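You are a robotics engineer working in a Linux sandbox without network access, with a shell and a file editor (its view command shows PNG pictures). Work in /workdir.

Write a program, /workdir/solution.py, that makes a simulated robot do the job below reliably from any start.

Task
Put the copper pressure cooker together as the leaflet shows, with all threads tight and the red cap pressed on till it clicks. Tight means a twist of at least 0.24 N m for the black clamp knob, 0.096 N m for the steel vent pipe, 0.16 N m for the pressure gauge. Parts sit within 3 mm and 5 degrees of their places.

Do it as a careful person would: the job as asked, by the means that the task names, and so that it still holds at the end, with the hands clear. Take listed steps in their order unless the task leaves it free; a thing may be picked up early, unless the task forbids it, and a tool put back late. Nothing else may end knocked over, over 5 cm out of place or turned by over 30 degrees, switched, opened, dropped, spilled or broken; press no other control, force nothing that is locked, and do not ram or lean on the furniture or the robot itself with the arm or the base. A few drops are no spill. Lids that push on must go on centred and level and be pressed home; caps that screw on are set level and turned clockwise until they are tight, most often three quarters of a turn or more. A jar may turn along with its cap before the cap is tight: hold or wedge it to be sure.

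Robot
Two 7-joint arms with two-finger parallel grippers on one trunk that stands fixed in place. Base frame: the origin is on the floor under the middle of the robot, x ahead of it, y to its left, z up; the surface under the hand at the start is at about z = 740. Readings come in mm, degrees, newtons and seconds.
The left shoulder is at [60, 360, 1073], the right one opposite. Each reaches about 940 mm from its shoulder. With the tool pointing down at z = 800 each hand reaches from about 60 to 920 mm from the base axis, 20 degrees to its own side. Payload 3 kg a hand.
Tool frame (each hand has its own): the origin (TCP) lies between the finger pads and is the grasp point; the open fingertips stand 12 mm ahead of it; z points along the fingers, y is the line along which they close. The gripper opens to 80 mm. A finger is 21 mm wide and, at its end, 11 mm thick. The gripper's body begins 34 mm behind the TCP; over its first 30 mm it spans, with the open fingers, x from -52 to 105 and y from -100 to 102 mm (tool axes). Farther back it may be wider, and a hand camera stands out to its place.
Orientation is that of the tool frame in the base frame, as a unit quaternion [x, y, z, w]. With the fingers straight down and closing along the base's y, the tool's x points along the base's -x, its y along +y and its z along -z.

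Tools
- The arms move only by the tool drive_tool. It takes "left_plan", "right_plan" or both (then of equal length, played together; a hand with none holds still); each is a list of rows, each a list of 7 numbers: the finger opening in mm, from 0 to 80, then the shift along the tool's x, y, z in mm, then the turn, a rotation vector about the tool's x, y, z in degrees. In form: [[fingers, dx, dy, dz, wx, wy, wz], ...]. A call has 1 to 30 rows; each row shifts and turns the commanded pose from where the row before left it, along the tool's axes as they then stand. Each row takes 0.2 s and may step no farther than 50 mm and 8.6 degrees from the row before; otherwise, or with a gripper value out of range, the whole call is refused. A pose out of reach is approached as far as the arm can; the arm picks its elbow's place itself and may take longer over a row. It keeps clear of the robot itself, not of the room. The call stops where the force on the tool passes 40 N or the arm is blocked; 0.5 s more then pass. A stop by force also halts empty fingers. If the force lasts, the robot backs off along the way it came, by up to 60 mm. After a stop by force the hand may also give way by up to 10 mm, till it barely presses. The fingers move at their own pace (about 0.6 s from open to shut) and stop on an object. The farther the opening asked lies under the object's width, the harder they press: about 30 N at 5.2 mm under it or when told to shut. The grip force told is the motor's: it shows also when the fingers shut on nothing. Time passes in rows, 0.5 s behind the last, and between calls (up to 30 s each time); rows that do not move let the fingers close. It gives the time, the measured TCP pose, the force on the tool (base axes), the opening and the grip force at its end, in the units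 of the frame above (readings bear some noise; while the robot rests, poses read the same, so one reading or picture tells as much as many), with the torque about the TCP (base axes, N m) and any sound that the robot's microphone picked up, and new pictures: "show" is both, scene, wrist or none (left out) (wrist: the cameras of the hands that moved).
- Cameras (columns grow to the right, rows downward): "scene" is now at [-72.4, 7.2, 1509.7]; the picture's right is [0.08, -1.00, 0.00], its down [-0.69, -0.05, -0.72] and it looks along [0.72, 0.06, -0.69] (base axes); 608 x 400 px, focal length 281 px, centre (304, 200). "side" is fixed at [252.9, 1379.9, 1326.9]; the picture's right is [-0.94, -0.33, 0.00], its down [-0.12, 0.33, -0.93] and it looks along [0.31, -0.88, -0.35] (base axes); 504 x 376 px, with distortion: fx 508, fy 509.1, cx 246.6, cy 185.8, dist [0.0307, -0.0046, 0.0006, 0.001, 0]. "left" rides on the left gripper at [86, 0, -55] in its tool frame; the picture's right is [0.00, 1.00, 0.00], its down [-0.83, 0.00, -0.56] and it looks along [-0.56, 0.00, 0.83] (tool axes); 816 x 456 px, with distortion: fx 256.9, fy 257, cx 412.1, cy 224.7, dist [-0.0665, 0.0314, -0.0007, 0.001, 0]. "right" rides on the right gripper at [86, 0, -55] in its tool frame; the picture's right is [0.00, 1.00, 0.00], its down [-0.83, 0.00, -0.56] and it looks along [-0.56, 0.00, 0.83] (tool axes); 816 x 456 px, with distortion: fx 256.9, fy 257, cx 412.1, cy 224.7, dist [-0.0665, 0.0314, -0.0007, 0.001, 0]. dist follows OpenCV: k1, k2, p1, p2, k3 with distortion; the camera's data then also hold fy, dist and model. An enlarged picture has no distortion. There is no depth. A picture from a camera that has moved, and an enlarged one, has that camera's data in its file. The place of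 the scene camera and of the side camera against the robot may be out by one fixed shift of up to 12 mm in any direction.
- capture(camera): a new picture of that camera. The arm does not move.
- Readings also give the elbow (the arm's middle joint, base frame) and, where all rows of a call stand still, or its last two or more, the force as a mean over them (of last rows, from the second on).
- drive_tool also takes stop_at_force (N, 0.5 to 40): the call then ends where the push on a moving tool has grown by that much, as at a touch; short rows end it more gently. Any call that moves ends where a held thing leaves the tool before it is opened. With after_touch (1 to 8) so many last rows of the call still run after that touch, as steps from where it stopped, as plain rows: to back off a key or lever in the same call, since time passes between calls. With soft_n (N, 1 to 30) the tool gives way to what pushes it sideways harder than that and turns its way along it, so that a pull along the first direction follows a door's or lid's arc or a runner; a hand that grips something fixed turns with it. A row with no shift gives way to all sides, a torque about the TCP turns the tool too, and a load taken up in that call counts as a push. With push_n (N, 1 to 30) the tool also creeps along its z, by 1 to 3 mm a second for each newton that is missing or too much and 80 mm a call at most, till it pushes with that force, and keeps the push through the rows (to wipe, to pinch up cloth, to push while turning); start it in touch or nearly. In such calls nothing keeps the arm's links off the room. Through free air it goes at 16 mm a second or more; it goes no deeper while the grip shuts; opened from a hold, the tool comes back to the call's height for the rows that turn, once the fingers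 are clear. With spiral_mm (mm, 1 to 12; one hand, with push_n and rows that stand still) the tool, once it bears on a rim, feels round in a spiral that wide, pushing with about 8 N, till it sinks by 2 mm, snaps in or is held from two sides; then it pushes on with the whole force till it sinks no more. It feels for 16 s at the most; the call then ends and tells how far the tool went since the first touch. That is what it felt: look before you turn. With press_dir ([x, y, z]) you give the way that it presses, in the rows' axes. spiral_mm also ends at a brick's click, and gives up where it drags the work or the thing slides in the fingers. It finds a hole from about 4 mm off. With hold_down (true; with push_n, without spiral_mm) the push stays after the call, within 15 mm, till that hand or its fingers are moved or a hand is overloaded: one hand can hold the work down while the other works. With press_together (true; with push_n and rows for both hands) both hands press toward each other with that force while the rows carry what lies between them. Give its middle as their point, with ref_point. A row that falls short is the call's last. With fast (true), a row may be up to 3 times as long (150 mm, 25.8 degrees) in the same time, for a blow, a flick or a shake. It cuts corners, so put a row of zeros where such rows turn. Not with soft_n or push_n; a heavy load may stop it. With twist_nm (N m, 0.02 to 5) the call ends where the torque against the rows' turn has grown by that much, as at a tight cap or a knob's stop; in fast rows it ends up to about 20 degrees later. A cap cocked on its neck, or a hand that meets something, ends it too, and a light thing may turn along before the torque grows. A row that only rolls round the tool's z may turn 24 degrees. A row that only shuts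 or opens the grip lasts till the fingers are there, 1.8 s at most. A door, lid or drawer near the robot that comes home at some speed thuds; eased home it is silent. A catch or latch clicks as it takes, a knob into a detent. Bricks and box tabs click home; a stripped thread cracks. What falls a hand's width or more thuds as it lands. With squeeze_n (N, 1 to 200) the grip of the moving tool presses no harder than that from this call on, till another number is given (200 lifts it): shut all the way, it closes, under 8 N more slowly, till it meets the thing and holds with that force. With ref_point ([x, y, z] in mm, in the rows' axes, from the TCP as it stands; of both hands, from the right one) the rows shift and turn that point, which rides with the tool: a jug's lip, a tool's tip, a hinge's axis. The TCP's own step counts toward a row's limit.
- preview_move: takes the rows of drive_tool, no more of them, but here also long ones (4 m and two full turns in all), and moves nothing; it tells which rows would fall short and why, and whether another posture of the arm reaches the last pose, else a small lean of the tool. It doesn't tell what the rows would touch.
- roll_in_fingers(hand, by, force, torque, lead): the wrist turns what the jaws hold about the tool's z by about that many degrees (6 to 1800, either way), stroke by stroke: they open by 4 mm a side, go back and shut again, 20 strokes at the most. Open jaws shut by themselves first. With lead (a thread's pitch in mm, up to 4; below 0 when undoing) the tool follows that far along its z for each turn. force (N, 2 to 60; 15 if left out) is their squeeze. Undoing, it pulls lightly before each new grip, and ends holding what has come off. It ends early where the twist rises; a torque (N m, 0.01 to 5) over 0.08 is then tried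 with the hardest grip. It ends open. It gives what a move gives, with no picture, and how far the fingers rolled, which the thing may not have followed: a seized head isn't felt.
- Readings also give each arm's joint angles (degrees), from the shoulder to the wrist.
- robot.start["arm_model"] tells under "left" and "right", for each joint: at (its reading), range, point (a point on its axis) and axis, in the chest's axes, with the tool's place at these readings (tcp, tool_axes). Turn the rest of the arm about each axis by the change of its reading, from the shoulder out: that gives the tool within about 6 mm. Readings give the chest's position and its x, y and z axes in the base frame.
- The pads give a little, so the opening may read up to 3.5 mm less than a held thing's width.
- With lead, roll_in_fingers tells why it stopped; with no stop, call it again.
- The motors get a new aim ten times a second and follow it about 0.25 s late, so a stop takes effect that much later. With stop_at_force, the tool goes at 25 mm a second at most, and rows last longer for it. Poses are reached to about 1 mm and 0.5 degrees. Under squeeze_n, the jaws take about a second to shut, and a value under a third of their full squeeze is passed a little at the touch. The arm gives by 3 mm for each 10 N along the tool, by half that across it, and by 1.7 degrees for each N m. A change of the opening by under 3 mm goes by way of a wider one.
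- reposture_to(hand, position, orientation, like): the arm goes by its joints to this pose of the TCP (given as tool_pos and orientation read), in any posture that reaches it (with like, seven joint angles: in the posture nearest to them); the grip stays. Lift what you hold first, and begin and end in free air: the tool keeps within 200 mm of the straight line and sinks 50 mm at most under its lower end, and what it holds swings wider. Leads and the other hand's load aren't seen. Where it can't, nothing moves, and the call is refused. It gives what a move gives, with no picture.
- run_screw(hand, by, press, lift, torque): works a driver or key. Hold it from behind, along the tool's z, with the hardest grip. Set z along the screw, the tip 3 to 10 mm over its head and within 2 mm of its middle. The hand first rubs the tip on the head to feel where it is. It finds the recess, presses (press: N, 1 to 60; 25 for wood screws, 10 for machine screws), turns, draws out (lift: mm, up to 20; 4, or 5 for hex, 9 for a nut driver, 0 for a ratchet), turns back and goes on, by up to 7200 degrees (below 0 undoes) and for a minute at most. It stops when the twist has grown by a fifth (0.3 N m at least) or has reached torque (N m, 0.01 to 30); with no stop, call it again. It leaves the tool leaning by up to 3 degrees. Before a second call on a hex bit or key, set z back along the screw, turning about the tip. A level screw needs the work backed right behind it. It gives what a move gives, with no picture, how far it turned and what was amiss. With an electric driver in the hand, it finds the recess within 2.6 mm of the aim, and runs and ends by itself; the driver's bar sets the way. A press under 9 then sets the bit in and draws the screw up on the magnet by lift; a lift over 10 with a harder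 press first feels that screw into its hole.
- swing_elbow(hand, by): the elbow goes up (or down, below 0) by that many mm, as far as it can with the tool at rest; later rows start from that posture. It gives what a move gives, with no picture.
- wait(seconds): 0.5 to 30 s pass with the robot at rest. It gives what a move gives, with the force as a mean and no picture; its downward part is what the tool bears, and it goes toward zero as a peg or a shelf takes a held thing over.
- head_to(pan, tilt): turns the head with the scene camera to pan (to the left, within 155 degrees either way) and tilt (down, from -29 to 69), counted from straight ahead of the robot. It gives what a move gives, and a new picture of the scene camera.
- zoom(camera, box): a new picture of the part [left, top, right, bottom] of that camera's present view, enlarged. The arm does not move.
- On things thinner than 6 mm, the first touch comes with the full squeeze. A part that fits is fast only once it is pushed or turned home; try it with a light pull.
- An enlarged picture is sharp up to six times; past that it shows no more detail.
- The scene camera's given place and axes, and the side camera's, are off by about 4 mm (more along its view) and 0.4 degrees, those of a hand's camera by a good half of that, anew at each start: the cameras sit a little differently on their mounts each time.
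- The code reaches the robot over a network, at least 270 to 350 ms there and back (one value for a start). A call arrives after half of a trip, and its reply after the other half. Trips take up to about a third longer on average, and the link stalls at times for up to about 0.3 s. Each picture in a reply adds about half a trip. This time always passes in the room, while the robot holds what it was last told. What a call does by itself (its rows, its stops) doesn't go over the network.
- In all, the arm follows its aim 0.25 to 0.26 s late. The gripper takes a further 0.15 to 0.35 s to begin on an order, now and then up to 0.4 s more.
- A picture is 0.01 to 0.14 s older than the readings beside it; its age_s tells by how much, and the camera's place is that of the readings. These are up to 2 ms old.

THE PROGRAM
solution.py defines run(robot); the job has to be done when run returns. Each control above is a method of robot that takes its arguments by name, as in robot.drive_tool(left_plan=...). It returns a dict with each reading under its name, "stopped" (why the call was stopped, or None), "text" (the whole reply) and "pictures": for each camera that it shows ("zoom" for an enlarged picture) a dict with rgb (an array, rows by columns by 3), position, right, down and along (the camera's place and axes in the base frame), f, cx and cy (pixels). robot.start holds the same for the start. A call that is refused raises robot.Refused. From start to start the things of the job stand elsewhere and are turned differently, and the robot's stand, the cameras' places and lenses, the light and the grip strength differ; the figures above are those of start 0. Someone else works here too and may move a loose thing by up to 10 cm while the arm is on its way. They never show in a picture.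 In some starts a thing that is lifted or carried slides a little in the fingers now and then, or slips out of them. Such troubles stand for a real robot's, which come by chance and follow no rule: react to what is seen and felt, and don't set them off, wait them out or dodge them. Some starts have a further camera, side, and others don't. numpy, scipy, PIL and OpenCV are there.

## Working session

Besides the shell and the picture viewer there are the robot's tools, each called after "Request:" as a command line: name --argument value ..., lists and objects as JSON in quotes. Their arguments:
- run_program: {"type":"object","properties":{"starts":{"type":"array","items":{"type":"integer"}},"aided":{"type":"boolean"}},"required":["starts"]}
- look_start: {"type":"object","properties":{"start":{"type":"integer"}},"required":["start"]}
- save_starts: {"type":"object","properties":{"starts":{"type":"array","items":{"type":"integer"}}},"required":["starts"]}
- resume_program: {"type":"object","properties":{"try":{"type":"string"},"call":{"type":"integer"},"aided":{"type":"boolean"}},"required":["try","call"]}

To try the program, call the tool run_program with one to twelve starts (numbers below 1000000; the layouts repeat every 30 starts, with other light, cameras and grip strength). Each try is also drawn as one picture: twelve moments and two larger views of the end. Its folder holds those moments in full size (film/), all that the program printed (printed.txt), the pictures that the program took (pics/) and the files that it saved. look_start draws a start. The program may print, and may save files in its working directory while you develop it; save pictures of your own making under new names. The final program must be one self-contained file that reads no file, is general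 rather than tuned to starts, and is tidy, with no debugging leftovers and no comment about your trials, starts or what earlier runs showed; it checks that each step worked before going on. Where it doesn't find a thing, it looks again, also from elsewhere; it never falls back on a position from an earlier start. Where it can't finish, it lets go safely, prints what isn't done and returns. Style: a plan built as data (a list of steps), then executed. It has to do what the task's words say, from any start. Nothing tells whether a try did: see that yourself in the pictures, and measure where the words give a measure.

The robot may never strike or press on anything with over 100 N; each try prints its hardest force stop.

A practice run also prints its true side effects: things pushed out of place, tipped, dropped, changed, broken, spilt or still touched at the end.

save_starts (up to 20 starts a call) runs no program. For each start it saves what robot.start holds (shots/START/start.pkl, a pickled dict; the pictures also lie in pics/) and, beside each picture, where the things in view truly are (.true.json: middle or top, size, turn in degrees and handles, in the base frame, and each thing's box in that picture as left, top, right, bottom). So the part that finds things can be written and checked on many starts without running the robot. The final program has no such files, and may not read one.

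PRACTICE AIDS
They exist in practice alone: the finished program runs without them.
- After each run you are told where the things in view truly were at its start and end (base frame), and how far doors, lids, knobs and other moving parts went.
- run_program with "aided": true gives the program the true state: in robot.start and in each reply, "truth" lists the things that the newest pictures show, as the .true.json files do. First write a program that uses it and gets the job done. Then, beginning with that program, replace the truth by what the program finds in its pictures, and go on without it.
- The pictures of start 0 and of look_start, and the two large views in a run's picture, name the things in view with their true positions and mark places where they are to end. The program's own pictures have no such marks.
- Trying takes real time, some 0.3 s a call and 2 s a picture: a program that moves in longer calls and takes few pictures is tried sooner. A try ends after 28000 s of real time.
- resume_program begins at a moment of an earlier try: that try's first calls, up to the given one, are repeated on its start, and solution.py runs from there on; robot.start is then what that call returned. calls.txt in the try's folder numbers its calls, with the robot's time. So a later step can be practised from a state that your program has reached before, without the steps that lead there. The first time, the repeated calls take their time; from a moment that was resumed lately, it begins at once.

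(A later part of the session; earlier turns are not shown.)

```bash
cd /workdir; cat src/j_planner.py
```

```text
# ---------------------------------------------------------------------------------------------
# Choosing the hand and the grip
# ---------------------------------------------------------------------------------------------

RELAY_COST = 8.0
SHORTEST_STROKE, LONGEST_STROKE = 45, 240


@dataclass
class Stance:
    """A pose of the hand at a part: how far the part still has to fall, and how far the hand can turn it from there."""
    cost: float
    hand: np.ndarray = None
    drop: float = 0.0
    stroke: float = 0.0


class Station:
    """A pose at which a part is taken, put down or turned. Short strokes add up to stroke_cost."""

    def __init__(self, cell, part, pose, drop=0.0, stroke_cost=0.0):
        self.cell, self.part, self.pose, self.stroke_cost = cell, part, pose, stroke_cost
        self.drops, self.stances = np.arange(0, drop + 1, 2.0), {}

    def stance(self, arm, grip):
        """The best way for that hand to be here with that grip."""
        if (arm, grip) not in self.stances:
            hands = np.array([raised(self.pose @ self.part.turns @ grip.pose, drop) for drop in self.drops])
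            with self.cell.supposing(self.part, self.pose):
                costs = self.cell.pose_costs(arm, hands.reshape(-1, 4, 4), grip.opening).reshape(hands.shape[:2])
            strokes, going = np.zeros(costs.shape), np.isfinite(costs)
            if self.stroke_cost:
                for steps in range(1, LONGEST_STROKE // TURN_STEP + 1):
                    going &= np.isfinite(np.roll(costs, steps, axis=1))
                    strokes += TURN_STEP * going
                costs = costs + np.where(strokes >= SHORTEST_STROKE, self.stroke_cost * SHORTEST_STROKE / strokes.clip(1), np.inf)
            costs = costs + self.drops[:, None] * (0.67 + flat_distance(place_of(grip.pose), 0) / 150)
            best = np.unravel_index(costs.argmin(), costs.shape)
            self.stances[arm, grip] = Stance(costs[best], hands[best], self.drops[best[0]], strokes[best])
        return self.stances[arm, grip]


@dataclass
class Move:
    """One hand's visit to some stations, all with the same grip."""
    cost: float
    arm: Arm = None
    grip: Grip = None
    stations: tuple = ()

    @property
    def stances(self):
        return [station.stance(self.arm, self.grip) for station in self.stations]


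class Planner:
    """Finds the moves that take a part to where it belongs."""

    def __init__(self, cell):
        self.cell = cell

    def cheapest(self, grips, stations, limit=np.inf):
        """The best move over these stations that costs less than the limit; its cost is infinite if there is none."""
        best = Move(np.inf)
        for grip, arm in itertools.product(sorted(grips, key=lambda grip: grip.cost), self.cell.arms):
            cost = grip.cost + 0.2 * (arm is not self.cell.arm)
            for station in stations:
                if cost < limit:
                    cost += station.stance(arm, grip).cost
            if cost < limit:
                best, limit = Move(cost, arm, grip, stations), cost
        return best

    def free_place(self, part, arms, reach):
        """The place on the table with the most room for a part, within so much reach of these arms."""
        cell = self.cell
        places = lattice(np.arange(450, 950, 12), np.arange(-600, 600, 12), [TABLE])
        things = cKDTree(np.concatenate([carry(other.pose, other.points)[:, :2] for other in cell.standing_parts([part])]))
        room = np.minimum(things.query(places[:, :2])[0], -polygon_distance(cell.table_top.corners, places[:, :2]) - 15) - part.radius
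        distance = np.max([flat_distance(places, arm.kinematics.shoulder) for arm in arms], axis=0)
        merit = room.clip(None, 70) - 2 * (distance - reach).clip(0) - flat_distance(places, part.middle) / 50
        return places[np.where(room > 12, merit, -np.inf).argmax()] if room.max() > 12 else None

    def stopovers(self, part, tilt):
        """Stations on free places of the table, with the part upright or on its side."""
        cell = self.cell
        places = [self.free_place(part, arms, 620 if tilt else 760) for arms in (cell.arms[:1], cell.arms[1:], cell.arms)]
        yaws = range(0, 360, 90) if tilt else [heading(part.pose[:3, 0])]
        return [Station(cell, part, part.resting(place, tilt, yaw), drop=14 * part.small)
                for place in places if place is not None for yaw in yaws]

    def first_move(self, part, targets):
        """The first move of the cheapest route to one of the targets. A part may be put down and gripped anew on the way."""
        source = Station(self.cell, part, part.pose)
        best, limit, least = None, np.inf, min(self.cheapest(part.grips, [target]).cost for target in targets)
        for tilts in [(), (0,), (90,), (90, 0)] if part.small and tilt_of(part.pose) > 45 else [(), (0,)]:
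            if limit <= least + RELAY_COST * len(tilts):
                break
            for route in itertools.product([source], *[self.stopovers(part, tilt) for tilt in tilts], targets):
                cost, moves = RELAY_COST * len(tilts), []
                for leg in zip(route, route[1:]):
                    if cost < limit:
                        moves.append(self.cheapest(part.grips, leg, limit - cost))
                        cost += moves[-1].cost
                if cost < limit:
                    best, limit = moves[0], cost
        if best is None:
            part.lose()
            raise Trouble(f"no hand can move the {part.name} from where it is")
        return best

    def visit(self, part, grips, pose, stroke_cost=0.0):
        """The best way to work on a part at a pose."""
        move = self.cheapest(grips, [Station(self.cell, part, pose, stroke_cost=stroke_cost)])
        if move.arm is None:
            raise Trouble(f"no hand can get at the {part.name}")
        return move

    def in_the_way(self, part):
        """The loose things that would be caught if this part were lifted."""
        lifted = np.array([raised(part.pose, height) for height in (4, 8, 14, 22, 32)])
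        return [other for other in self.cell.standing_parts([part]) if other.grips and not other.base
                and part.shape.distance(carry(inverse(lifted) @ other.pose, other.points).reshape(-1, 3), 3).min() < 1.5
                and other.middle[2] > carry(part.pose, part.points)[:, 2].min() + 4 and other.radius < part.radius]
```

```bash
cd /workdir; cat src/k_fitter.py src/l_plan.py
```

```text
# ---------------------------------------------------------------------------------------------
# Handling the parts
# ---------------------------------------------------------------------------------------------

OFF_CENTRE, OFF_POST, OFF_HEIGHT, OFF_ANGLE = 2.4, 4.5, 2.8, 4.5
GENTLE, CAREFUL = 4.0, 8.0
FIRST_TURN, TRIAL_STEP = 119, 4
STIRS = (1.0, 1.8, 2.6, 1.5)


class Fitter:
    """The steps of the job. Each raises Trouble if it did not work, and can then be begun again."""

    def __init__(self, cell):
        self.cell, self.scout, self.planner = cell, Scout(cell), Planner(cell)
        self.origin, self.grip, self.faults = None, None, []

    def approach(self, part, move, hand):
        """Brings the hand down to a pose at a part, following the part as it is seen; gives the pose reached."""
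        cell, arm, self.grip = self.cell, move.arm, move.grip
        cell.use(arm)
        cell.travel(arm, raised(hand, 110))
        views = []
        for height in (45, 12):
            views.append(self.scout.look_at(part))
            hand = self.renew(part, views) @ hand
            arm.opening = move.grip.opening
            if arm.move(raised(hand, height), 5, stop_at_force=CAREFUL)["stopped"]:
                raise Trouble(f"the hand met something over the {part.name}")
        arm.settle(raised(hand, 12))
        if not arm.lower(12, 2, CAREFUL):
            arm.settle(hand)
        elif place_of(arm.pose)[2] > hand[2, 3] + 3:
            raise Trouble(f"the fingers met something beside the {part.name}")
        return hand

    def renew(self, part, views, may_tilt=True):
        """Takes a part's pose from new views and gives the motion from the old one."""
        try:
            pose = self.scout.track(part, views, may_tilt)
        except Trouble:
            if part.small and not part.base:
                part.lose()
            raise
        motion = part.motion(part.pose, pose)
        self.cell.relocate(part, pose)
        return motion

    def renew_base(self, base, part, views):
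        """Takes the pose of the thing that a part goes on from new views."""
        landmark = self.cell.landmark(base)
        self.renew(base if landmark is part else landmark, views, may_tilt=False)
        if landmark not in (base, part):
            base.pose = fit(base.shape, base.pose, views, SNUG, 2, self.cell.scenery([base]))[0]

    def shut(self, part, squeeze):
        arm = self.cell.arm
        arm.set_fingers(SHUT, squeeze_n=squeeze)
        if not max(self.grip.width - 6, 0.8) < arm.width < self.grip.width + 2.5:
            raise Trouble(f"the fingers shut to {arm.width:.0f} mm on the {part.name}")

    def take(self, part, move):
        cell, arm = self.cell, move.arm
        self.approach(part, move, move.stances[0].hand)
        self.shut(part, FULL_SQUEEZE)
        cell.load, cell.hold, self.origin = part, inverse(arm.pose) @ part.pose, part.pose
        if arm.move(raised(arm.aim, 30), 5, stop_at_force=15)["stopped"]:
            raise Trouble(f"the {part.name} does not come up")
        self.scout.check_hold()

    def let_go(self):
        """Opens the fingers a little and draws them up."""
        cell, arm = self.cell, self.cell.arm
        if cell.load:
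            cell.load.pose, cell.load = arm.pose @ cell.hold, None
        arm.set_fingers(max(arm.width + 2 * GRIP_GAP * (arm.opening == SHUT), arm.opening))
        arm.follow(arm.within_reach(arm.line(raised(arm.aim, 60), 10)))

    def put_down(self, move):
        """Sets the load down on the table, at the end of a move."""
        cell, arm, part = self.cell, self.cell.arm, self.cell.load
        pose, stance = move.stations[1].pose, move.stances[1]

        def hand(height):
            return part.motion(stance.hand @ cell.hold, raised(pose, stance.drop + height)) @ stance.hand

        cell.travel(arm, hand(25))
        self.scout.check_hold()
        arm.move(hand(12), 5, stop_at_force=CAREFUL)
        arm.lower(12 if stance.drop else 18, 1.5, GENTLE)
        self.let_go()
        if part.small:
            place = part.middle * [1, 1, 0] + Z * TABLE
            part.lose()
            self.scout.identify(place, [part])
            if part.pose is None:
                raise Trouble(f"the {part.name} is not where it was put down")

    def fetch(self, part, targets):
        """Takes a part up with a grip in which it can go to one of the targets, and gives that move."""
        for other in self.planner.in_the_way(part):
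            self.put_down(self.fetch(other, self.planner.stopovers(other, 0)))
        for _ in range(4):
            move = self.planner.first_move(part, targets)
            self.take(part, move)
            if move.stations[1] in targets:
                return move
            self.put_down(move)
        raise Trouble(f"the {part.name} can't be brought into a grip that suits")

    def set_on(self, part, seat, stance):
        """Lowers the load onto its seat, lined up with the base as the camera sees both."""
        cell, arm, base = self.cell, self.cell.arm, self.cell.parts[seat.base]
        rest = (seat.rest or seat.place[2]) + stance.drop
        play = np.clip((seat.entry - rest) / 2, 1.8, 3.0 + stance.drop / 6)

        def hand(height):
            return part.motion(stance.hand @ cell.hold, seat.pose(base, height)) @ stance.hand

        def excess():
            return (inverse(base.pose) @ arm.pose @ cell.hold)[2, 3] - rest

        def sink():
            touched = arm.lower(excess() + 6 * (not stance.drop), np.clip(excess() / 25, 1, 2), GENTLE)
            if touched and seat.rest and not seat.thread:
                arm.hold_still(10, push_n=10, press_dir=arm.down)
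            return touched

        for _ in range(2):
            cell.travel(arm, hand(seat.entry + 50))
            views = []
            for height in (18, 4):
                if not seat.blind:
                    margin = (-part.radius - 12, part.radius + 12)
                    views += [self.scout.look(carry(seat.pose(base, seat.entry), lattice(margin, margin, (-15, 3)))), self.scout.look()]
                    self.renew_base(base, part, views)
                self.scout.check_hold()
                if arm.move(hand(seat.entry + height), 5, stop_at_force=CAREFUL)["stopped"]:
                    raise Trouble(f"the {part.name} met something over its place")
            arm.settle(hand(seat.entry + 4), 0.4)
            if seat.roomy:
                if arm.lower(excess() - 4, 2, GENTLE):
                    arm.move(raised(arm.aim, 3))
                arm.settle(hand(rest + excess()), 0.4)
            if not sink():
                if not stance.drop:
                    raise Trouble(f"the {part.name} finds nothing to rest on")
                return arm.settle(hand(rest), 0.4)
            if seat.thread:
                arm.wind(min(stance.stroke, FIRST_TURN), place_of(arm.pose @ cell.hold), push_n=5, press_dir=arm.down)
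            for radius in STIRS:
                if excess() >= play:
                    arm.stir(radius, 0.7, place_of(arm.pose @ cell.hold))
                    sink()
            if excess() < play or arm.move(raised(arm.aim, seat.entry + 45 - rest - excess()), 3, stop_at_force=CAREFUL)["stopped"]:
                return
        raise Trouble(f"the {part.name} does not go down onto its seat")

    def fault(self, part, height=None):
        """Tells how a part is off its seat, if it is. One that is not yet home may stand as high as that, and a little aslant."""
        base, home = self.cell.parts[part.seat.base], part.seat.place[2]
        level = np.clip((inverse(base.pose) @ part.pose)[2, 3], home, height or home)
        motion = part.motion(part.pose, part.seat.pose(base, level))
        miss, angle = carry(motion, part.middle) - part.middle, np.linalg.norm(turn_of(motion))
        off_centre = flat_distance(miss, 0) > (OFF_CENTRE if part.seat.roomy else OFF_POST)
        if off_centre or abs(miss[2]) > OFF_HEIGHT or angle > (2 * OFF_ANGLE if height else OFF_ANGLE):
            return f"the {part.name} is {np.linalg.norm(miss):.1f} mm and {angle:.1f} degrees off its place"

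    def inspect(self, part, height=None):
        """Checks from two sides that a part sits at its seat."""
        views = self.scout.look_round(part, also_wide=True)
        self.renew_base(part.base, part, views)
        try:
            part.pose = self.scout.track(part, views)
        except Trouble:
            part.lose()
            raise
        if self.fault(part, height):
            raise Misplaced(self.fault(part, height))

    def mount(self, part, seat):
        """Puts a part on its seat, unless it is there already."""
        cell, base, part.seat = self.cell, self.cell.parts[seat.base], seat
        if not part.base:
            twins = [other for other in cell.standing_parts() if other.shape is part.shape and not other.base]
            nearest = min(twins, key=lambda twin: flat_distance(twin.middle, place_of(seat.pose(base))))
            part.pose, nearest.pose = nearest.pose, part.pose
        if not part.base and self.fault(part, seat.rest):
            if seat.blind:
                self.renew_base(base, part, self.scout.look_round(base, also_wide=True))
            target = Station(cell, part, seat.pose(base, seat.rest), seat.drop, 3.0 if seat.thread else 0.0)
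            stance = self.fetch(part, [target]).stances[1]
            self.set_on(part, seat, stance)
            self.let_go()
            part.pose = part.motion(part.pose, seat.pose(base, seat.rest)) @ part.pose
            part.turned = min(stance.stroke, FIRST_TURN)
        part.base = base
        try:
            self.inspect(part, seat.rest)
        except Misplaced as fault:
            if self.planner.cheapest(part.grips, [Station(cell, part, part.pose)]).arm:
                part.base = None
                raise
            self.faults.append(f"{fault}, where the fingers can't get at it")

    def screw(self, part, short_by=0):
        """Turns a part down its thread till it is tight, or only till it is so many degrees short of its seat.

        It is run down in so light a grip that the fingers slip before the thread comes to harm. Then the
        torque is tried in a grip that slips a little above the goal, and in a harder one if that slips too soon.
        """
        thread, seat = part.seat.thread, part.seat
        goal = 1.2 * thread.torque + 0.035
        light, firm = max(0.7 * goal / thread.friction, 8), 1.15 * goal / thread.friction
        move = self.planner.visit(part, part.grips, seat.pose(part.base), stroke_cost=16)
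        arm, stance = move.arm, move.stances[0]
        start = self.approach(part, move, part.motion(move.stations[0].pose, levelled(part.pose)) @ stance.hand)
        start = inverse(part.pose) @ start

        def height():
            return part.pose[2, 3] - seat.pose(part.base)[2, 3]

        def go_back(angle):
            arm.set_fingers(move.grip.opening)
            arm.wind(-angle, place_of(part.pose))
            arm.settle(part.pose @ start, 0.9)

        def run_down(total):
            for angle in np.diff(steps_up_to(total, total / (stance.stroke - 1)), prepend=0):
                lead = np.clip(height(), 0, thread.pitch * angle / 360)
                self.shut(part, light)
                arm.follow([raised(arm.aim, -max(lead, 0.5))])
                arm.wind(angle, place_of(part.pose))
                part.turned, part.pose = part.turned + angle, raised(part.pose, -lead)
                go_back(angle)

        part.turned = min(part.turned, thread.turn - 360 * (height() - 1.8) / thread.pitch)
        if part.turned < thread.turn - short_by:
            run_down(thread.turn - short_by - part.turned + 20)
        if short_by:
            self.let_go()
            return self.inspect(part, seat.place[2] + thread.pitch * short_by / 360)
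        for _ in range(8):
            self.shut(part, firm)
            turned, torque = self.try_torque(part, goal)
            if torque >= goal:
                self.let_go()
                return self.inspect(part)
            go_back(turned)
            if torque < 0.5 * goal:
                run_down(200)
            else:
                firm *= 1.18
        raise Trouble(f"the {part.name} does not get tight")

    def try_torque(self, part, goal):
        """Turns in small steps till the torque reaches the goal or stays low.

        Gives the turn, and the highest mean of two readings in a row.
        """
        arm, torques, highest = self.cell.arm, [], 0.0
        while len(torques) < SHORTEST_STROKE // TRIAL_STEP and highest < goal and (len(torques) < 5 or highest > 0.3 * goal):
            arm.follow([turn(-Z * TRIAL_STEP, place_of(part.pose)) @ arm.aim])
            torques.append(arm.torque_about(place_of(part.pose)))
            highest = max(highest, sum(torques[-2:]) / 2)
        return TRIAL_STEP * len(torques), highest

    def press(self, part, forces):
        """Presses a part home with the shut fingers, harder each time, till it has clicked."""
        move = self.planner.visit(part, fingertips_over(Z * (part.shape.box[1, 2] + 4)), part.pose)
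        arm = move.arm
        hand = self.approach(part, move, move.stances[0].hand)
        for force in forces:
            arm.lower(14, 1, GENTLE)
            arm.hold_still(10, push_n=force, press_dir=arm.down)
            arm.move(hand, 3)
            if [sound for sound in self.cell.link.sounds if sound in ("snap", "pop")][-1:] == ["snap"]:
                self.let_go()
                part.pose = part.motion(part.pose, part.seat.pose(part.base)) @ part.pose
                return self.inspect(part)
        raise Trouble(f"the {part.name} has not clicked")

    def recover(self):
        """Frees the hand after some trouble, putting its load back where it came from. The last grip falls out of favour."""
        cell, arm, part = self.cell, self.cell.arm, self.cell.load
        if not arm:
            return
        if self.grip:
            self.grip.cost += 1.5
        if part and arm.width > 1.5:
            hand = self.origin @ inverse(cell.hold)
            arm.follow(arm.within_reach(arm.line(raised(arm.aim, 30), 5)), stop_at_force=15)
            cell.travel(arm, raised(hand, 40))
            arm.lower(50, 2, GENTLE)
        self.let_go()
        if part:
            part.lose()


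# ---------------------------------------------------------------------------------------------
# The job
# ---------------------------------------------------------------------------------------------

ATTEMPTS = 6
KNOB_THREAD = Thread(pitch=1.25, turn=2200, torque=0.24, friction=0.016)
PIPE_THREAD = Thread(pitch=1.0, turn=1080, torque=0.096, friction=0.008)
GAUGE_THREAD = Thread(pitch=1.5, turn=1080, torque=0.16, friction=0.0175)

PLAN = [
    ("mount", "trivet", Seat("pot", (0, 0, 4.7), entry=93.75, drop=58, roomy=True)),
    ("mount", "insert", Seat("pot", (0, 0, 21.3), entry=93.75, drop=8, roomy=True)),
    ("mount", "ring", Seat("pot", (0, 0, 89.8), entry=93.75, drop=4)),
    ("mount", "lid", Seat("pot", (0, 0, 94), entry=113, blind=True)),
    ("mount", "first knob", Seat("pot", (*STUDS[0], 104.7), entry=120, rest=113.4, thread=KNOB_THREAD)),
    ("screw", "first knob", 350),
    ("mount", "second knob", Seat("pot", (*STUDS[1], 104.7), entry=120, rest=113.4, thread=KNOB_THREAD)),
    ("screw", "second knob", 200),
    ("screw", "first knob"),
    ("screw", "second knob"),
    ("screw", "first knob"),
    ("mount", "vent pipe", Seat("lid", (*PIPE_POST, 19.9), entry=27.9, rest=23, thread=PIPE_THREAD)),
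    ("screw", "vent pipe"),
    ("mount", "cap", Seat("lid", (*CAP_POST, 20.4), entry=27.3, rest=22)),
    ("press", "cap", (17, 21, 25)),
    ("mount", "gauge", Seat("lid", (*GAUGE_POST, 19.9), entry=28.7, rest=24.6, thread=GAUGE_THREAD)),
    ("screw", "gauge"),
    ("mount", "weight", Seat("lid", (*PIPE_POST, 37.4), entry=51.3)),
]


def run(robot):
    cell = Cell(robot)
    fitter, steps = Fitter(cell), list(PLAN)
    failures = 0
    while steps and failures < ATTEMPTS:
        action, name, *settings = steps[0]
        try:
            if failures:
                fitter.recover()
            if failures or not fitter.scout.surveys:
                fitter.scout.survey()
            part = cell.parts[name]
            if action != "mount" and not part.base:
                fitter.mount(part, part.seat)
            getattr(fitter, action)(part, *settings)
            steps, failures = steps[1:], 0
        except Trouble as trouble:
            failures += 1
            print(f"{action} {name}: {trouble}.")
    if steps or fitter.faults:
        print("Not done:", "; ".join(fitter.faults + [f"{action} {name}" for action, name, *_ in steps]))
    if steps:
        with contextlib.suppress(Trouble):
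            fitter.recover()
    for arm in sorted(cell.arms, key=lambda arm: arm is not cell.arm):
        with contextlib.suppress(Trouble):
            cell.park(arm)
```

```bash
cd /workdir; cat dev/spy.py; echo ------; cat dev/drop.py; echo ------; cat dev/ed.py; echo -----; cat dev/off.py; echo ----; cat dev/rid.py; echo; echo ----; cat dev/mock.py; cat dev/build.sh; ls runs | tail -30
```

```text
# ---- dev spying (not part of the solution)
import pickle, time, sys, traceback, os, resource
np.set_printoptions(precision=1, suppress=True, linewidth=220)
import builtins
def log(*a):
    with open('log.txt','a') as f: builtins.print(*a,file=f)
SPY={'n':0,'cell':None,'save':[]}
def now(): 
    return f"[{SPY['cell'].link.readings['time_s']:.0f}s c{SPY['n']} cpu{time.process_time():.0f}]"
def pp(P): return 'None' if P is None else f"{place_of(P)} T{tilt_of(P):.1f} y{heading(P[:3,0]):.1f}"
def wrap_method(cls,name,after):
    old=getattr(cls,name)
    def new(self,*a,**k):
        r=old(self,*a,**k); after(self,r,*a,**k); return r
    setattr(cls,name,new)
_ci=Cell.__init__
def ci(self,robot): SPY['cell']=self; _ci(self,robot)
Cell.__init__=ci
def _call(self,r,control,**k):
    SPY['n']+=1
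    ex=[l[:110] for l in r['text'].splitlines() if l.startswith('heard') or ('stopped' in l and 'as much as was asked' not in l) or 'out of reach' in l]
    if ex: log(now(),'   !',control,ex)
wrap_method(Link,'call',_call)
LAST={}
_loc=locate
def locate(shape,guesses,views,offsets,leeway,others=()):
    r=_loc(shape,guesses,views,offsets,leeway,others); LAST.update(shape=shape,guess=guesses[0],views=views,res=r,others=others); return r
def draw(tag,things=None):
    ims=[]
    for v in LAST['views'][-4:]:
        im=np.ascontiguousarray(v.rgb.copy())
        for sh,pose in things or [(LAST['shape'],LAST['res'][0])]:
            for p in v.project(v.outline(sh,pose,LAST['others'])[0]): cv2.circle(im,tuple(np.round(p*16).astype(int)),16,(0,255,0),-1,cv2.LINE_AA,4)
        ims.append(cv2.resize(im,(816,456)))
    cv2.imwrite('d%04d_%s.jpg'%(SPY['n'],tag.replace(' ','_')),np.hstack(ims)[...,::-1])
def packed(v): 
    n={id(p.shape):p.name for p in SPY['cell'].parts.values()}
    return dict(pic={k:(cv2.imencode('.png',x)[1] if k=='rgb' else x) for k,x in v.picture.items()},camera=v.camera,tool=v.tool,width=SPY['cell'].arm.width,load=[(n[id(s)],P) for s,P in v.blinds if id(s) in n])
def keep(tag,views,**k):
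    c=SPY['cell']
    with open('views.pkl','ab') as f: pickle.dump(dict(tag=tag,n=SPY['n'],views=[packed(v) for v in views],poses={n:p.pose for n,p in c.parts.items() if p is not c.load},truth=c.link.readings.get('truth'),**k),f)
def guarded(cls,name,label):
    old=getattr(cls,name)
    def new(self,*a,**k):
        c=SPY['cell']; nm=(a[0] if a else c.load).name; ok=False
        try: r=old(self,*a,**k); ok=True; return r
        finally:
            if LAST:
                P,s=LAST['res']; g=LAST['guess']
                log(now(),f"  {label} {nm} {pp(P) if label=='track' else ''} d{carry(P,LAST['shape'].middle)-carry(g,LAST['shape'].middle)} r{turn_of(P@inverse(g))} s{s:.2f}"+('' if ok else ' FAILED')+(f' w{c.arm.width}' if label=='hold' else ''))
                draw(label+'_'+nm)
                if not ok or s<0.5 or label=='hold': keep(label,LAST['views'],name=nm,guess=g,res=P)
    setattr(cls,name,new)
guarded(Scout,'track','track'); guarded(Scout,'check_hold','hold')
wrap_method(Scout,'find_large',lambda s,r,part,plan:log(now(),'  large',part.name,pp(part.pose)))
_lr=Scout.look_round
def lr(self,part,**k): LAST['round']=_lr(self,part,**k); return LAST['round']
Scout.look_round=lr
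_id=Scout.identify
def idf(self,place,suspects):
    _id(self,place,suspects); f=[p for p in suspects if p.pose is not None]
    V=LAST['round']; keep('identify',V,place=place,suspects=[p.name for p in suspects])
    if f:
        p=f[0]; o=self.cell.scenery([p]); LAST.update(views=V,others=o); draw('id_'+p.name,[(p.shape,p.pose)])
        log(now(),'  id',place,p.name,pp(p.pose),'mid',p.middle,'s%.2f tone %.1f'%(fit(p.shape,p.pose,V,[.05]*6,.7,o)[1],tone_error(p,p.pose,V,o)),truth(p))
    else: log(now(),'  id',place,'nothing')
Scout.identify=idf
wrap_method(Scout,'find_small',lambda s,r,plan:keep('survey',plan.views))
wrap_method(Camera,'calibrate',lambda s,r:log(now(),'  calib',r,place_of(s.mount)))


def lean_(H): return round(180-float(tilt_of(H)))
def desc(m): return m.arm.name[0]+'/'.join(str(lean_(s.hand))+(f'd{s.drop:.0f}' if s.drop else '')+(f's{s.stroke:.0f}' if s.stroke else '') for s in m.stances)+f'({m.cost:.0f}) w{m.grip.width} at {place_of(m.stations[-1].pose)}'
wrap_method(Planner,'first_move',lambda s,r,part,t:log(now(),'  move',part.name,desc(r)))
wrap_method(Planner,'visit',lambda s,r,part,*a,**k:log(now(),'  visit',part.name,desc(r)))
def announce(name):
    old=getattr(Fitter,name)
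    def new(self,*a,**k):
        log(now(),name.upper(),a[0].name if a else '')
        try: return old(self,*a,**k)
        except Trouble as e: log(now(),'  TROUBLE',e); raise
    setattr(Fitter,name,new)
for n in ('mount','screw','press','recover'): announce(n)
def _lower(self,r,depth,*a,**k):
    c=SPY['cell']; log(now(),f'  lower {depth:.1f} touch={r} F{self.force}',('load '+pp(self.pose@c.hold)) if c.load else place_of(self.pose))
wrap_method(Arm,'lower',_lower)
def _wind(self,r,angle,about,**k):
    if angle>0: log(now(),f"  wind {angle:.0f} T{self.torque_about(about):.3f} F{self.force} w{self.width} gf{self.reading('grip_force')} off{(place_of(self.pose)-about)}")
wrap_method(Arm,'wind',_wind)
TQ=[]
wrap_method(Arm,'torque_about',lambda s,r,p:TQ.append(r))
wrap_method(Fitter,'try_torque',lambda s,r,part,goal:log(now(),f"  torque {r[1]:.3f} gf{s.cell.arm.reading('grip_force')} goal {goal:.3f} turned {part.turned:.0f}",' '.join(f'{t:.2f}' for t in TQ[-r[0]//TRIAL_STEP:]),'F',s.cell.arm.force))
def truth(part,pose=None):
    T=SPY['cell'].link.readings.get('truth')
    if not T: return ''
    T=T['things'] if isinstance(T,dict) else T
    mid=carry(part.pose if pose is None else pose,part.shape.middle*Z); c=[t for t in T if part.name.split()[-1] in t['name']]
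    if not c: return ' (no truth)'
    t=min(c,key=lambda t:np.linalg.norm(mid-t['centre'])); return f" TRUE {part.name} {t['centre']} y{t['yaw']} T{t['tilt']} err{mid-t['centre']}"
def _insp(self,r,part,height=None):
    m=part.motion(part.pose,part.seat.pose(part.base,height)); log(now(),'  INSPECTED',part.name,part.middle-carry(m,part.middle),turn_of(m),truth(part),truth(part.base))
wrap_method(Fitter,'inspect',_insp)
def _set(self,r,part,seat,stance):
    c=self.cell; log(now(),'  set_on',pp(inverse(c.parts[seat.base].pose)@c.arm.pose@c.hold),'F',c.arm.force,truth(part,c.arm.pose@c.hold) if stance.drop else '',truth(c.parts[seat.base]) if stance.drop else '')
wrap_method(Arm,'stir',lambda s,r,radius,*a:log(now(),'  STIR',radius,pp(s.pose@SPY['cell'].hold),s.force))
wrap_method(Scout,'find_fallen',lambda s,r,part:log(now(),'  fallen',part.name,pp(r),truth(part,r) if r is not None else ''))
wrap_method(Fitter,'set_on',_set)
def spied(run):
    def wrapped(robot):
        try: run(robot)
        except Exception as e:
            log(traceback.format_exc()); print('CRASH',repr(e)[:150])
        log(now(),'mem',resource.getrusage(resource.RUSAGE_SELF).ru_maxrss//1024)
    return wrapped
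run=spied(run)
------

# ---- dev: forced slip-outs, to practise the recovery
import re as _re
_rng=np.random.default_rng(int(_re.search(r'start(\d+)',os.getcwd())[1]) if 'start' in os.getcwd() else None)
_P={'trivet':.15,'insert':.2,'ring':.3,'lid':.3}
_DROPS={n:(_rng.uniform(5,480) if _rng.random()<_P.get(n,.5) else None) for n in ('trivet','insert','ring','lid','first knob','second knob','vent pipe','cap','gauge','weight')}
log('cwd',os.getcwd(),'DROPS',_DROPS)
_lc=Link.call
def _dropping(self,control,**k):
    c=SPY['cell']
    if control=='drive_tool' and c is not None and getattr(c,'load',None) is not None and _DROPS.get(c.load.name) is not None and 'push_n' not in k:
        key=c.arm.name+'_plan'; rows=k.get(key)
        if rows and rows[0][0]==0:
            done=np.cumsum([np.linalg.norm(r[1:4]) for r in rows])
            if done[-1]>_DROPS[c.load.name]:
                i=int(np.argmax(done>_DROPS[c.load.name])); _DROPS[c.load.name]=None; w=min(c.arm.width+14,80)
                rows=rows[:i]+[[w]+[v*.5 for v in r[1:]] for r in rows[i:i+2]]+[[w,0,0,0,0,0,0]]*3+[[0]*7]*4
                r=_lc(self,control,**{key:rows[:30]}); log(now(),'  FORCED DROP',c.load.name,pp(c.arm.pose@c.hold))
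                r=dict(r); r['stopped']='the held thing left the tool'; return r
            _DROPS[c.load.name]-=done[-1]
    return _lc(self,control,**k)
Link.call=_dropping
------
def sub(path,a,b):
    path='/workdir/src/'+path+'.py' if '/' not in path else path
    s=open(path).read(); assert s.count(a)==1,(path,a[:80],s.count(a)); open(path,'w').write(s.replace(a,b))
def between(path,a,b,new):
    path='/workdir/src/'+path+'.py' if '/' not in path else path
    s=open(path).read(); assert s.count(a)==1,(path,a,s.count(a)); i=s.index(a); j=len(s) if b is None else s.index(b,i); open(path,'w').write(s[:i]+new+s[j:])
-----
import sys,time,glob; sys.path.insert(0,'/workdir/dev')
from data import *
def records(path):
    with open(path,'rb') as f:
        while True:
            try: yield pickle.load(f)
            except EOFError: return
def unpack(d,K):
    pic=dict(d['pic']); pic['rgb']=cv2.imdecode(pic['rgb'],1)
    return View(pic,d['camera'],d['tool'],[(Shape(*finger_blocks(d['width']),PALM),d['tool'])]+[(K[n].shape,P) for n,P in d['load']])
class FakeCell(Cell):
    def __init__(s,poses):
        s.parts=kit(); s.load=None
        for n,P in poses.items(): s.parts[n].pose=P
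def pp(P): return 'None' if P is None else f"{place_of(P).round(1)} T{tilt_of(P):.1f} h{heading(axis_of(P)):.0f}"
def overlay(views,things,others=()):
    ims=[]
    for v in views:
        im=np.ascontiguousarray(v.rgb.copy())
        for sh,P in things: dots(im,v.project(v.outline(sh,P,others)[0]))
        ims.append(im)
    return ims
def replay_id(r):
    c=FakeCell(r['poses']); sus=[c.parts[n] for n in r['suspects']]
    for p in sus: p.pose=None
    V=[unpack(d,c.parts) for d in r['views']]; sc=Scout(c); sc.look_round=lambda *a,**k:V
    t=time.process_time(); sc.identify(r['place'],sus); f=[p for p in sus if p.pose is not None]
    return c,V,(f[0] if f else None),time.process_time()-t
def picmap(run):
    calls=[l.split() for l in open(f'/workdir/runs/{run}/calls.txt')]
    cs=[int(c[0]) for c in calls if c[-1] in('zoom','capture')]
    fs=sorted((f for f in glob.glob(f'/workdir/runs/{run}/pics/*.json') if not f.split('/')[-1].startswith('000') and 'true' not in f),key=lambda f:int(f.split('/')[-1].split('_')[0]))
    assert len(cs)==len(fs),(len(cs),len(fs))
    return dict(zip(cs,fs))
----
# replay all identify records of a run set against the truth of the layout
import sys; sys.path.insert(0,'/workdir/dev')
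from off import *
import json,re
for f in sys.argv[1:]:
    n=int(re.search(r'start(\d+)',f)[1]); T=json.load(open(f'/workdir/shots/{n%30}/pics/000_scene.true.json'))['things']; out=[]
    for r in records(f+'/views.pkl'):
        if r['tag']!='identify' or r['n']>75: continue
        c,V,p,t=replay_id(r)
        if p is None: out.append('-'); continue
        m=carry(p.pose,p.shape.middle*Z); t0=min(T,key=lambda t:np.linalg.norm(np.array(t['centre'])-m))
        s=fit(p.shape,p.pose,V,[.05]*6,.7,c.scenery([p]))[1]
        out.append(f"{p.name.split()[-1]}{'' if p.name.split()[-1] in t0['name'] else '!!'}:{np.linalg.norm(m-t0['centre']):.1f},T{tilt_of(p.pose):.0f}/{t0['tilt']:.0f},s{s:.2f}")
    print(n,' '.join(out),flush=True)

----
import sys,json,time,glob; sys.path.insert(0,'/workdir/dev')
from data import *
np.set_printoptions(precision=0)
class R:
    class Refused(Exception): pass
    def __init__(s,n): s.start=pickle.load(open(f'/workdir/shots/{n}/start.pkl','rb'))
NAMES={'pot':'pot','trivet':'trivet','insert':'insert','ring':'ring','lid':'lid','weight':'weight','pipe':'vent pipe','cap':'cap','gauge':'gauge'}
def setup(n):
    cell=Cell(R(n)); T=json.load(open(f'/workdir/shots/{n}/pics/000_scene.true.json'))['things']; kn=['first knob','second knob']
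    for t in T:
        k=t['name'].split()[-1]; nm=kn.pop(0) if k=='knob' else NAMES.get(k)
        if not nm: continue
        p=cell.parts[nm]; P=turn(Z*t['yaw'])@turn(Y*t['tilt']); P=shift(t['centre']-carry(P,p.shape.middle*Z))@P
        P[2,3]+=max(0,740-carry(P,p.points)[:,2].min()) if t['tilt'] else t['foot_top_z'][0]-P[2,3]
        p.pose=P
    pot=cell.parts['pot'].pose; cell.parts['board'].pose=shift(-147,0,0)@pot; cell.parts['leaflet'].pose=shift(pot[0,3]+250,pot[1,3],740)
    x=pot[0,3]; cell.table_top=Prism([(x-215,-620),(x+400,-620),(x+400,620),(x-215,620)],739,900); cell.arm=cell.arms[0]
    return cell
def lean(H): return round(180-float(tilt_of(H)))
def desc(m): return m.arm.name[0]+'/'.join(str(lean(s.hand))+(f'd{s.drop:.0f}' if s.drop else '')+(f's{s.stroke:.0f}' if s.stroke else '') for s in m.stances)+f'({m.cost:.0f})'
def fetch(cell,pl,part,targets,out):
    for o in pl.in_the_way(part):
        out.append('[aside '+o.name); m=fetch(cell,pl,o,pl.stopovers(o,0),out); o.pose=m.stations[1].pose; out.append(']')
    for _ in range(4):
        m=pl.first_move(part,targets); out.append(desc(m)); cell.arm=m.arm
        if m.stations[1] in targets: return m
        part.pose=m.stations[1].pose; out.append(f'>{part.middle[:2]}T{tilt_of(part.pose):.0f}')
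    raise Trouble('loop')
def play(cell):
    pl=Planner(cell); out=[]; seen=set()
    for action,name,*s in PLAN:
        part=cell.parts[name]
        try:
            if action=='mount':
                out.append('|'+name[:3]); seat=s[0]; base=cell.parts[seat.base]
                twins=[o for o in cell.standing_parts() if o.shape is part.shape and not o.base]
                nr=min(twins,key=lambda t:flat_distance(t.middle,place_of(seat.pose(base)))); part.pose,nr.pose=nr.pose,part.pose
                try: fetch(cell,pl,part,[Station(cell,part,seat.pose(base,seat.rest),seat.drop,3.0 if seat.thread else 0.0)],out)
                finally: part.pose=seat.pose(base); part.base,part.seat=base,seat
                cell.viewpoints(part)
            elif action=='screw' and name not in seen:
                seen.add(name); out.append('S'+desc(pl.visit(part,part.grips,part.pose,16)))
            elif action=='press': out.append('P'+desc(pl.visit(part,fingertips_over(Z*20),part.pose)))
        except Trouble as e: out.append(f'!!{e}')
    return ' '.join(out)
if __name__=='__main__':
    for n in map(int,sys.argv[1:]):
        t=time.process_time(); c=setup(n); s=play(c); print(n,place_of(c.parts['pot'].pose)[:2],f'{time.process_time()-t:.0f}s',s,flush=True)
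#!/bin/bash
# build.sh [experiment.py]: solution.py from src, with an experiment appended if given
cd /workdir; cat src/*.py > dev/sol.py; cat src/*.py "$@" > solution.py; python3 -m py_compile solution.py
027_start17
027_start2
027_start3
027_start4
027_start5
027_start6
027_start7
028_start14
028_start8
029_start10
029_start11
029_start12
029_start13
029_start14
029_start15
029_start16
029_start37
029_start8
029_start9
030_start18
030_start19
030_start30
030_start31
030_start32
030_start33
030_start34
030_start35
030_start36
030_start47
031_start5
```

```bash
cd /workdir; for r in 030_start36 030_start47; do echo == $r; grep -n -B6 -A4 "blocked" runs/$r/log.txt | cut -c1-220 | head -50; done; ls runs/030_start36 | grep -v "^d0" ; head -5 runs/030_start36/calls.txt
```

```text
== 030_start36
191-[1318s c538 cpu264]   torque 0.341 gf23.2 goal 0.323 turned 2220 0.13 0.24 0.34 0.34 F [1.2 0.5 0.3]
192-[1330s c546 cpu266]   track lid [777.  108.5 833.6] T0.1 y-90.0 d[1.  0.1 0.2] r[-0.   0.  -0.7] s0.68
193-[1330s c546 cpu270]   track second knob [776.3  -2.2 844.8] T0.4 y14.3 d[ 0.1  0.1 -0.4] r[ 0.4 -0.2 25. ] s0.73
194-[1330s c546 cpu270]   INSPECTED second knob [ 0.5 -0.3  0.6] [-0.2  0.  -0. ]  TRUE second knob [776.0, -2.0, 854.0] y134.0 T0 err[ 0.3 -0.3  0.1]  TRUE pot [776.0, 108.0, 800.0] y-90.0 T0 err[ 0.7 -0.1 -0.6]
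195-[1330s c546 cpu270] SCREW first knob
196-[1330s c546 cpu273]   visit first knob l0s240(4) w35.8 at [777.5 218.  843.9]
197:[1345s c547 cpu273]    ! drive_tool ['stopped in row 19 (right hand): the arm was blocked; the commanded pose is now the measured one']
198-[1345s c547 cpu273]   TROUBLE the right hand was stopped on its way
199-[1345s c547 cpu273] RECOVER 
200:[1349s c549 cpu274]    ! drive_tool ['stopped in row 4 (right hand): the arm was blocked; the commanded pose is now the measured one']
201-[1351s c550 cpu274]    ! swing_elbow ['right hand out of reach, approached as far as the arm can: row 1']
202-[1380s c567 cpu275]   large lid [776.5 108.2 833.4] T0.2 y-89.6
203-[1380s c567 cpu275]   large board [628.3 110.5 739.2] T0.2 y89.9
204-[1380s c567 cpu275]   large leaflet [1033.8  156.3  740.5] T0.1 y-7.1
== 030_start47
296-[1863s c809 cpu451]   hold gauge  d[-0.1  0.   0.2] r[ 0.   0.4 -0.1] s0.84 w36.4
297-[1868s c812 cpu452]   track lid [740.3 142.7 834.1] T0.2 y-90.6 d[ 0.1 -0.2 -0.1] r[0.1 0.  0. ] s0.67
298-[1868s c813 cpu452]   hold gauge  d[ 0. -0. -0.] r[-0.   0.   0.1] s0.84 w36.4
299-[1875s c815 cpu453]   lower 13.7 touch=True F[-0.1 -0.5 -0.7] load [793.8 142.4 858.9] T0.4 y44.5
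300-[1877s c816 cpu453]   wind 45 T-0.027 F[-1.8 -1.8  4. ] w36.4 gf40.6 off[-2.1 -0.6 42.1]
301-[1877s c816 cpu453]   set_on [ 0.2 53.7 25. ] T0.4 y90.0 F [-1.8 -1.8  4. ]  
302:[1887s c819 cpu453]    ! drive_tool ['stopped in row 20 (right hand): the arm was blocked (forearm on something outside); the commanded pose is now ']
303-[1887s c819 cpu453]   TROUBLE the right hand was stopped on its way
304-[1887s c819 cpu453] RECOVER 
305-[1892s c822 cpu453]    ! swing_elbow ['right hand out of reach, approached as far as the arm can: row 1']
306-[1909s c832 cpu453]    ! swing_elbow ['left hand out of reach, approached as far as the arm can: row 1']
calls.txt
film
film.png
log.txt
pics
printed.txt
solution.py
views.pkl
1 3.5 s drive_tool
2 6.4 s drive_tool
3 6.8 s zoom
4 8.5 s zoom
5 9.1 s zoom
```

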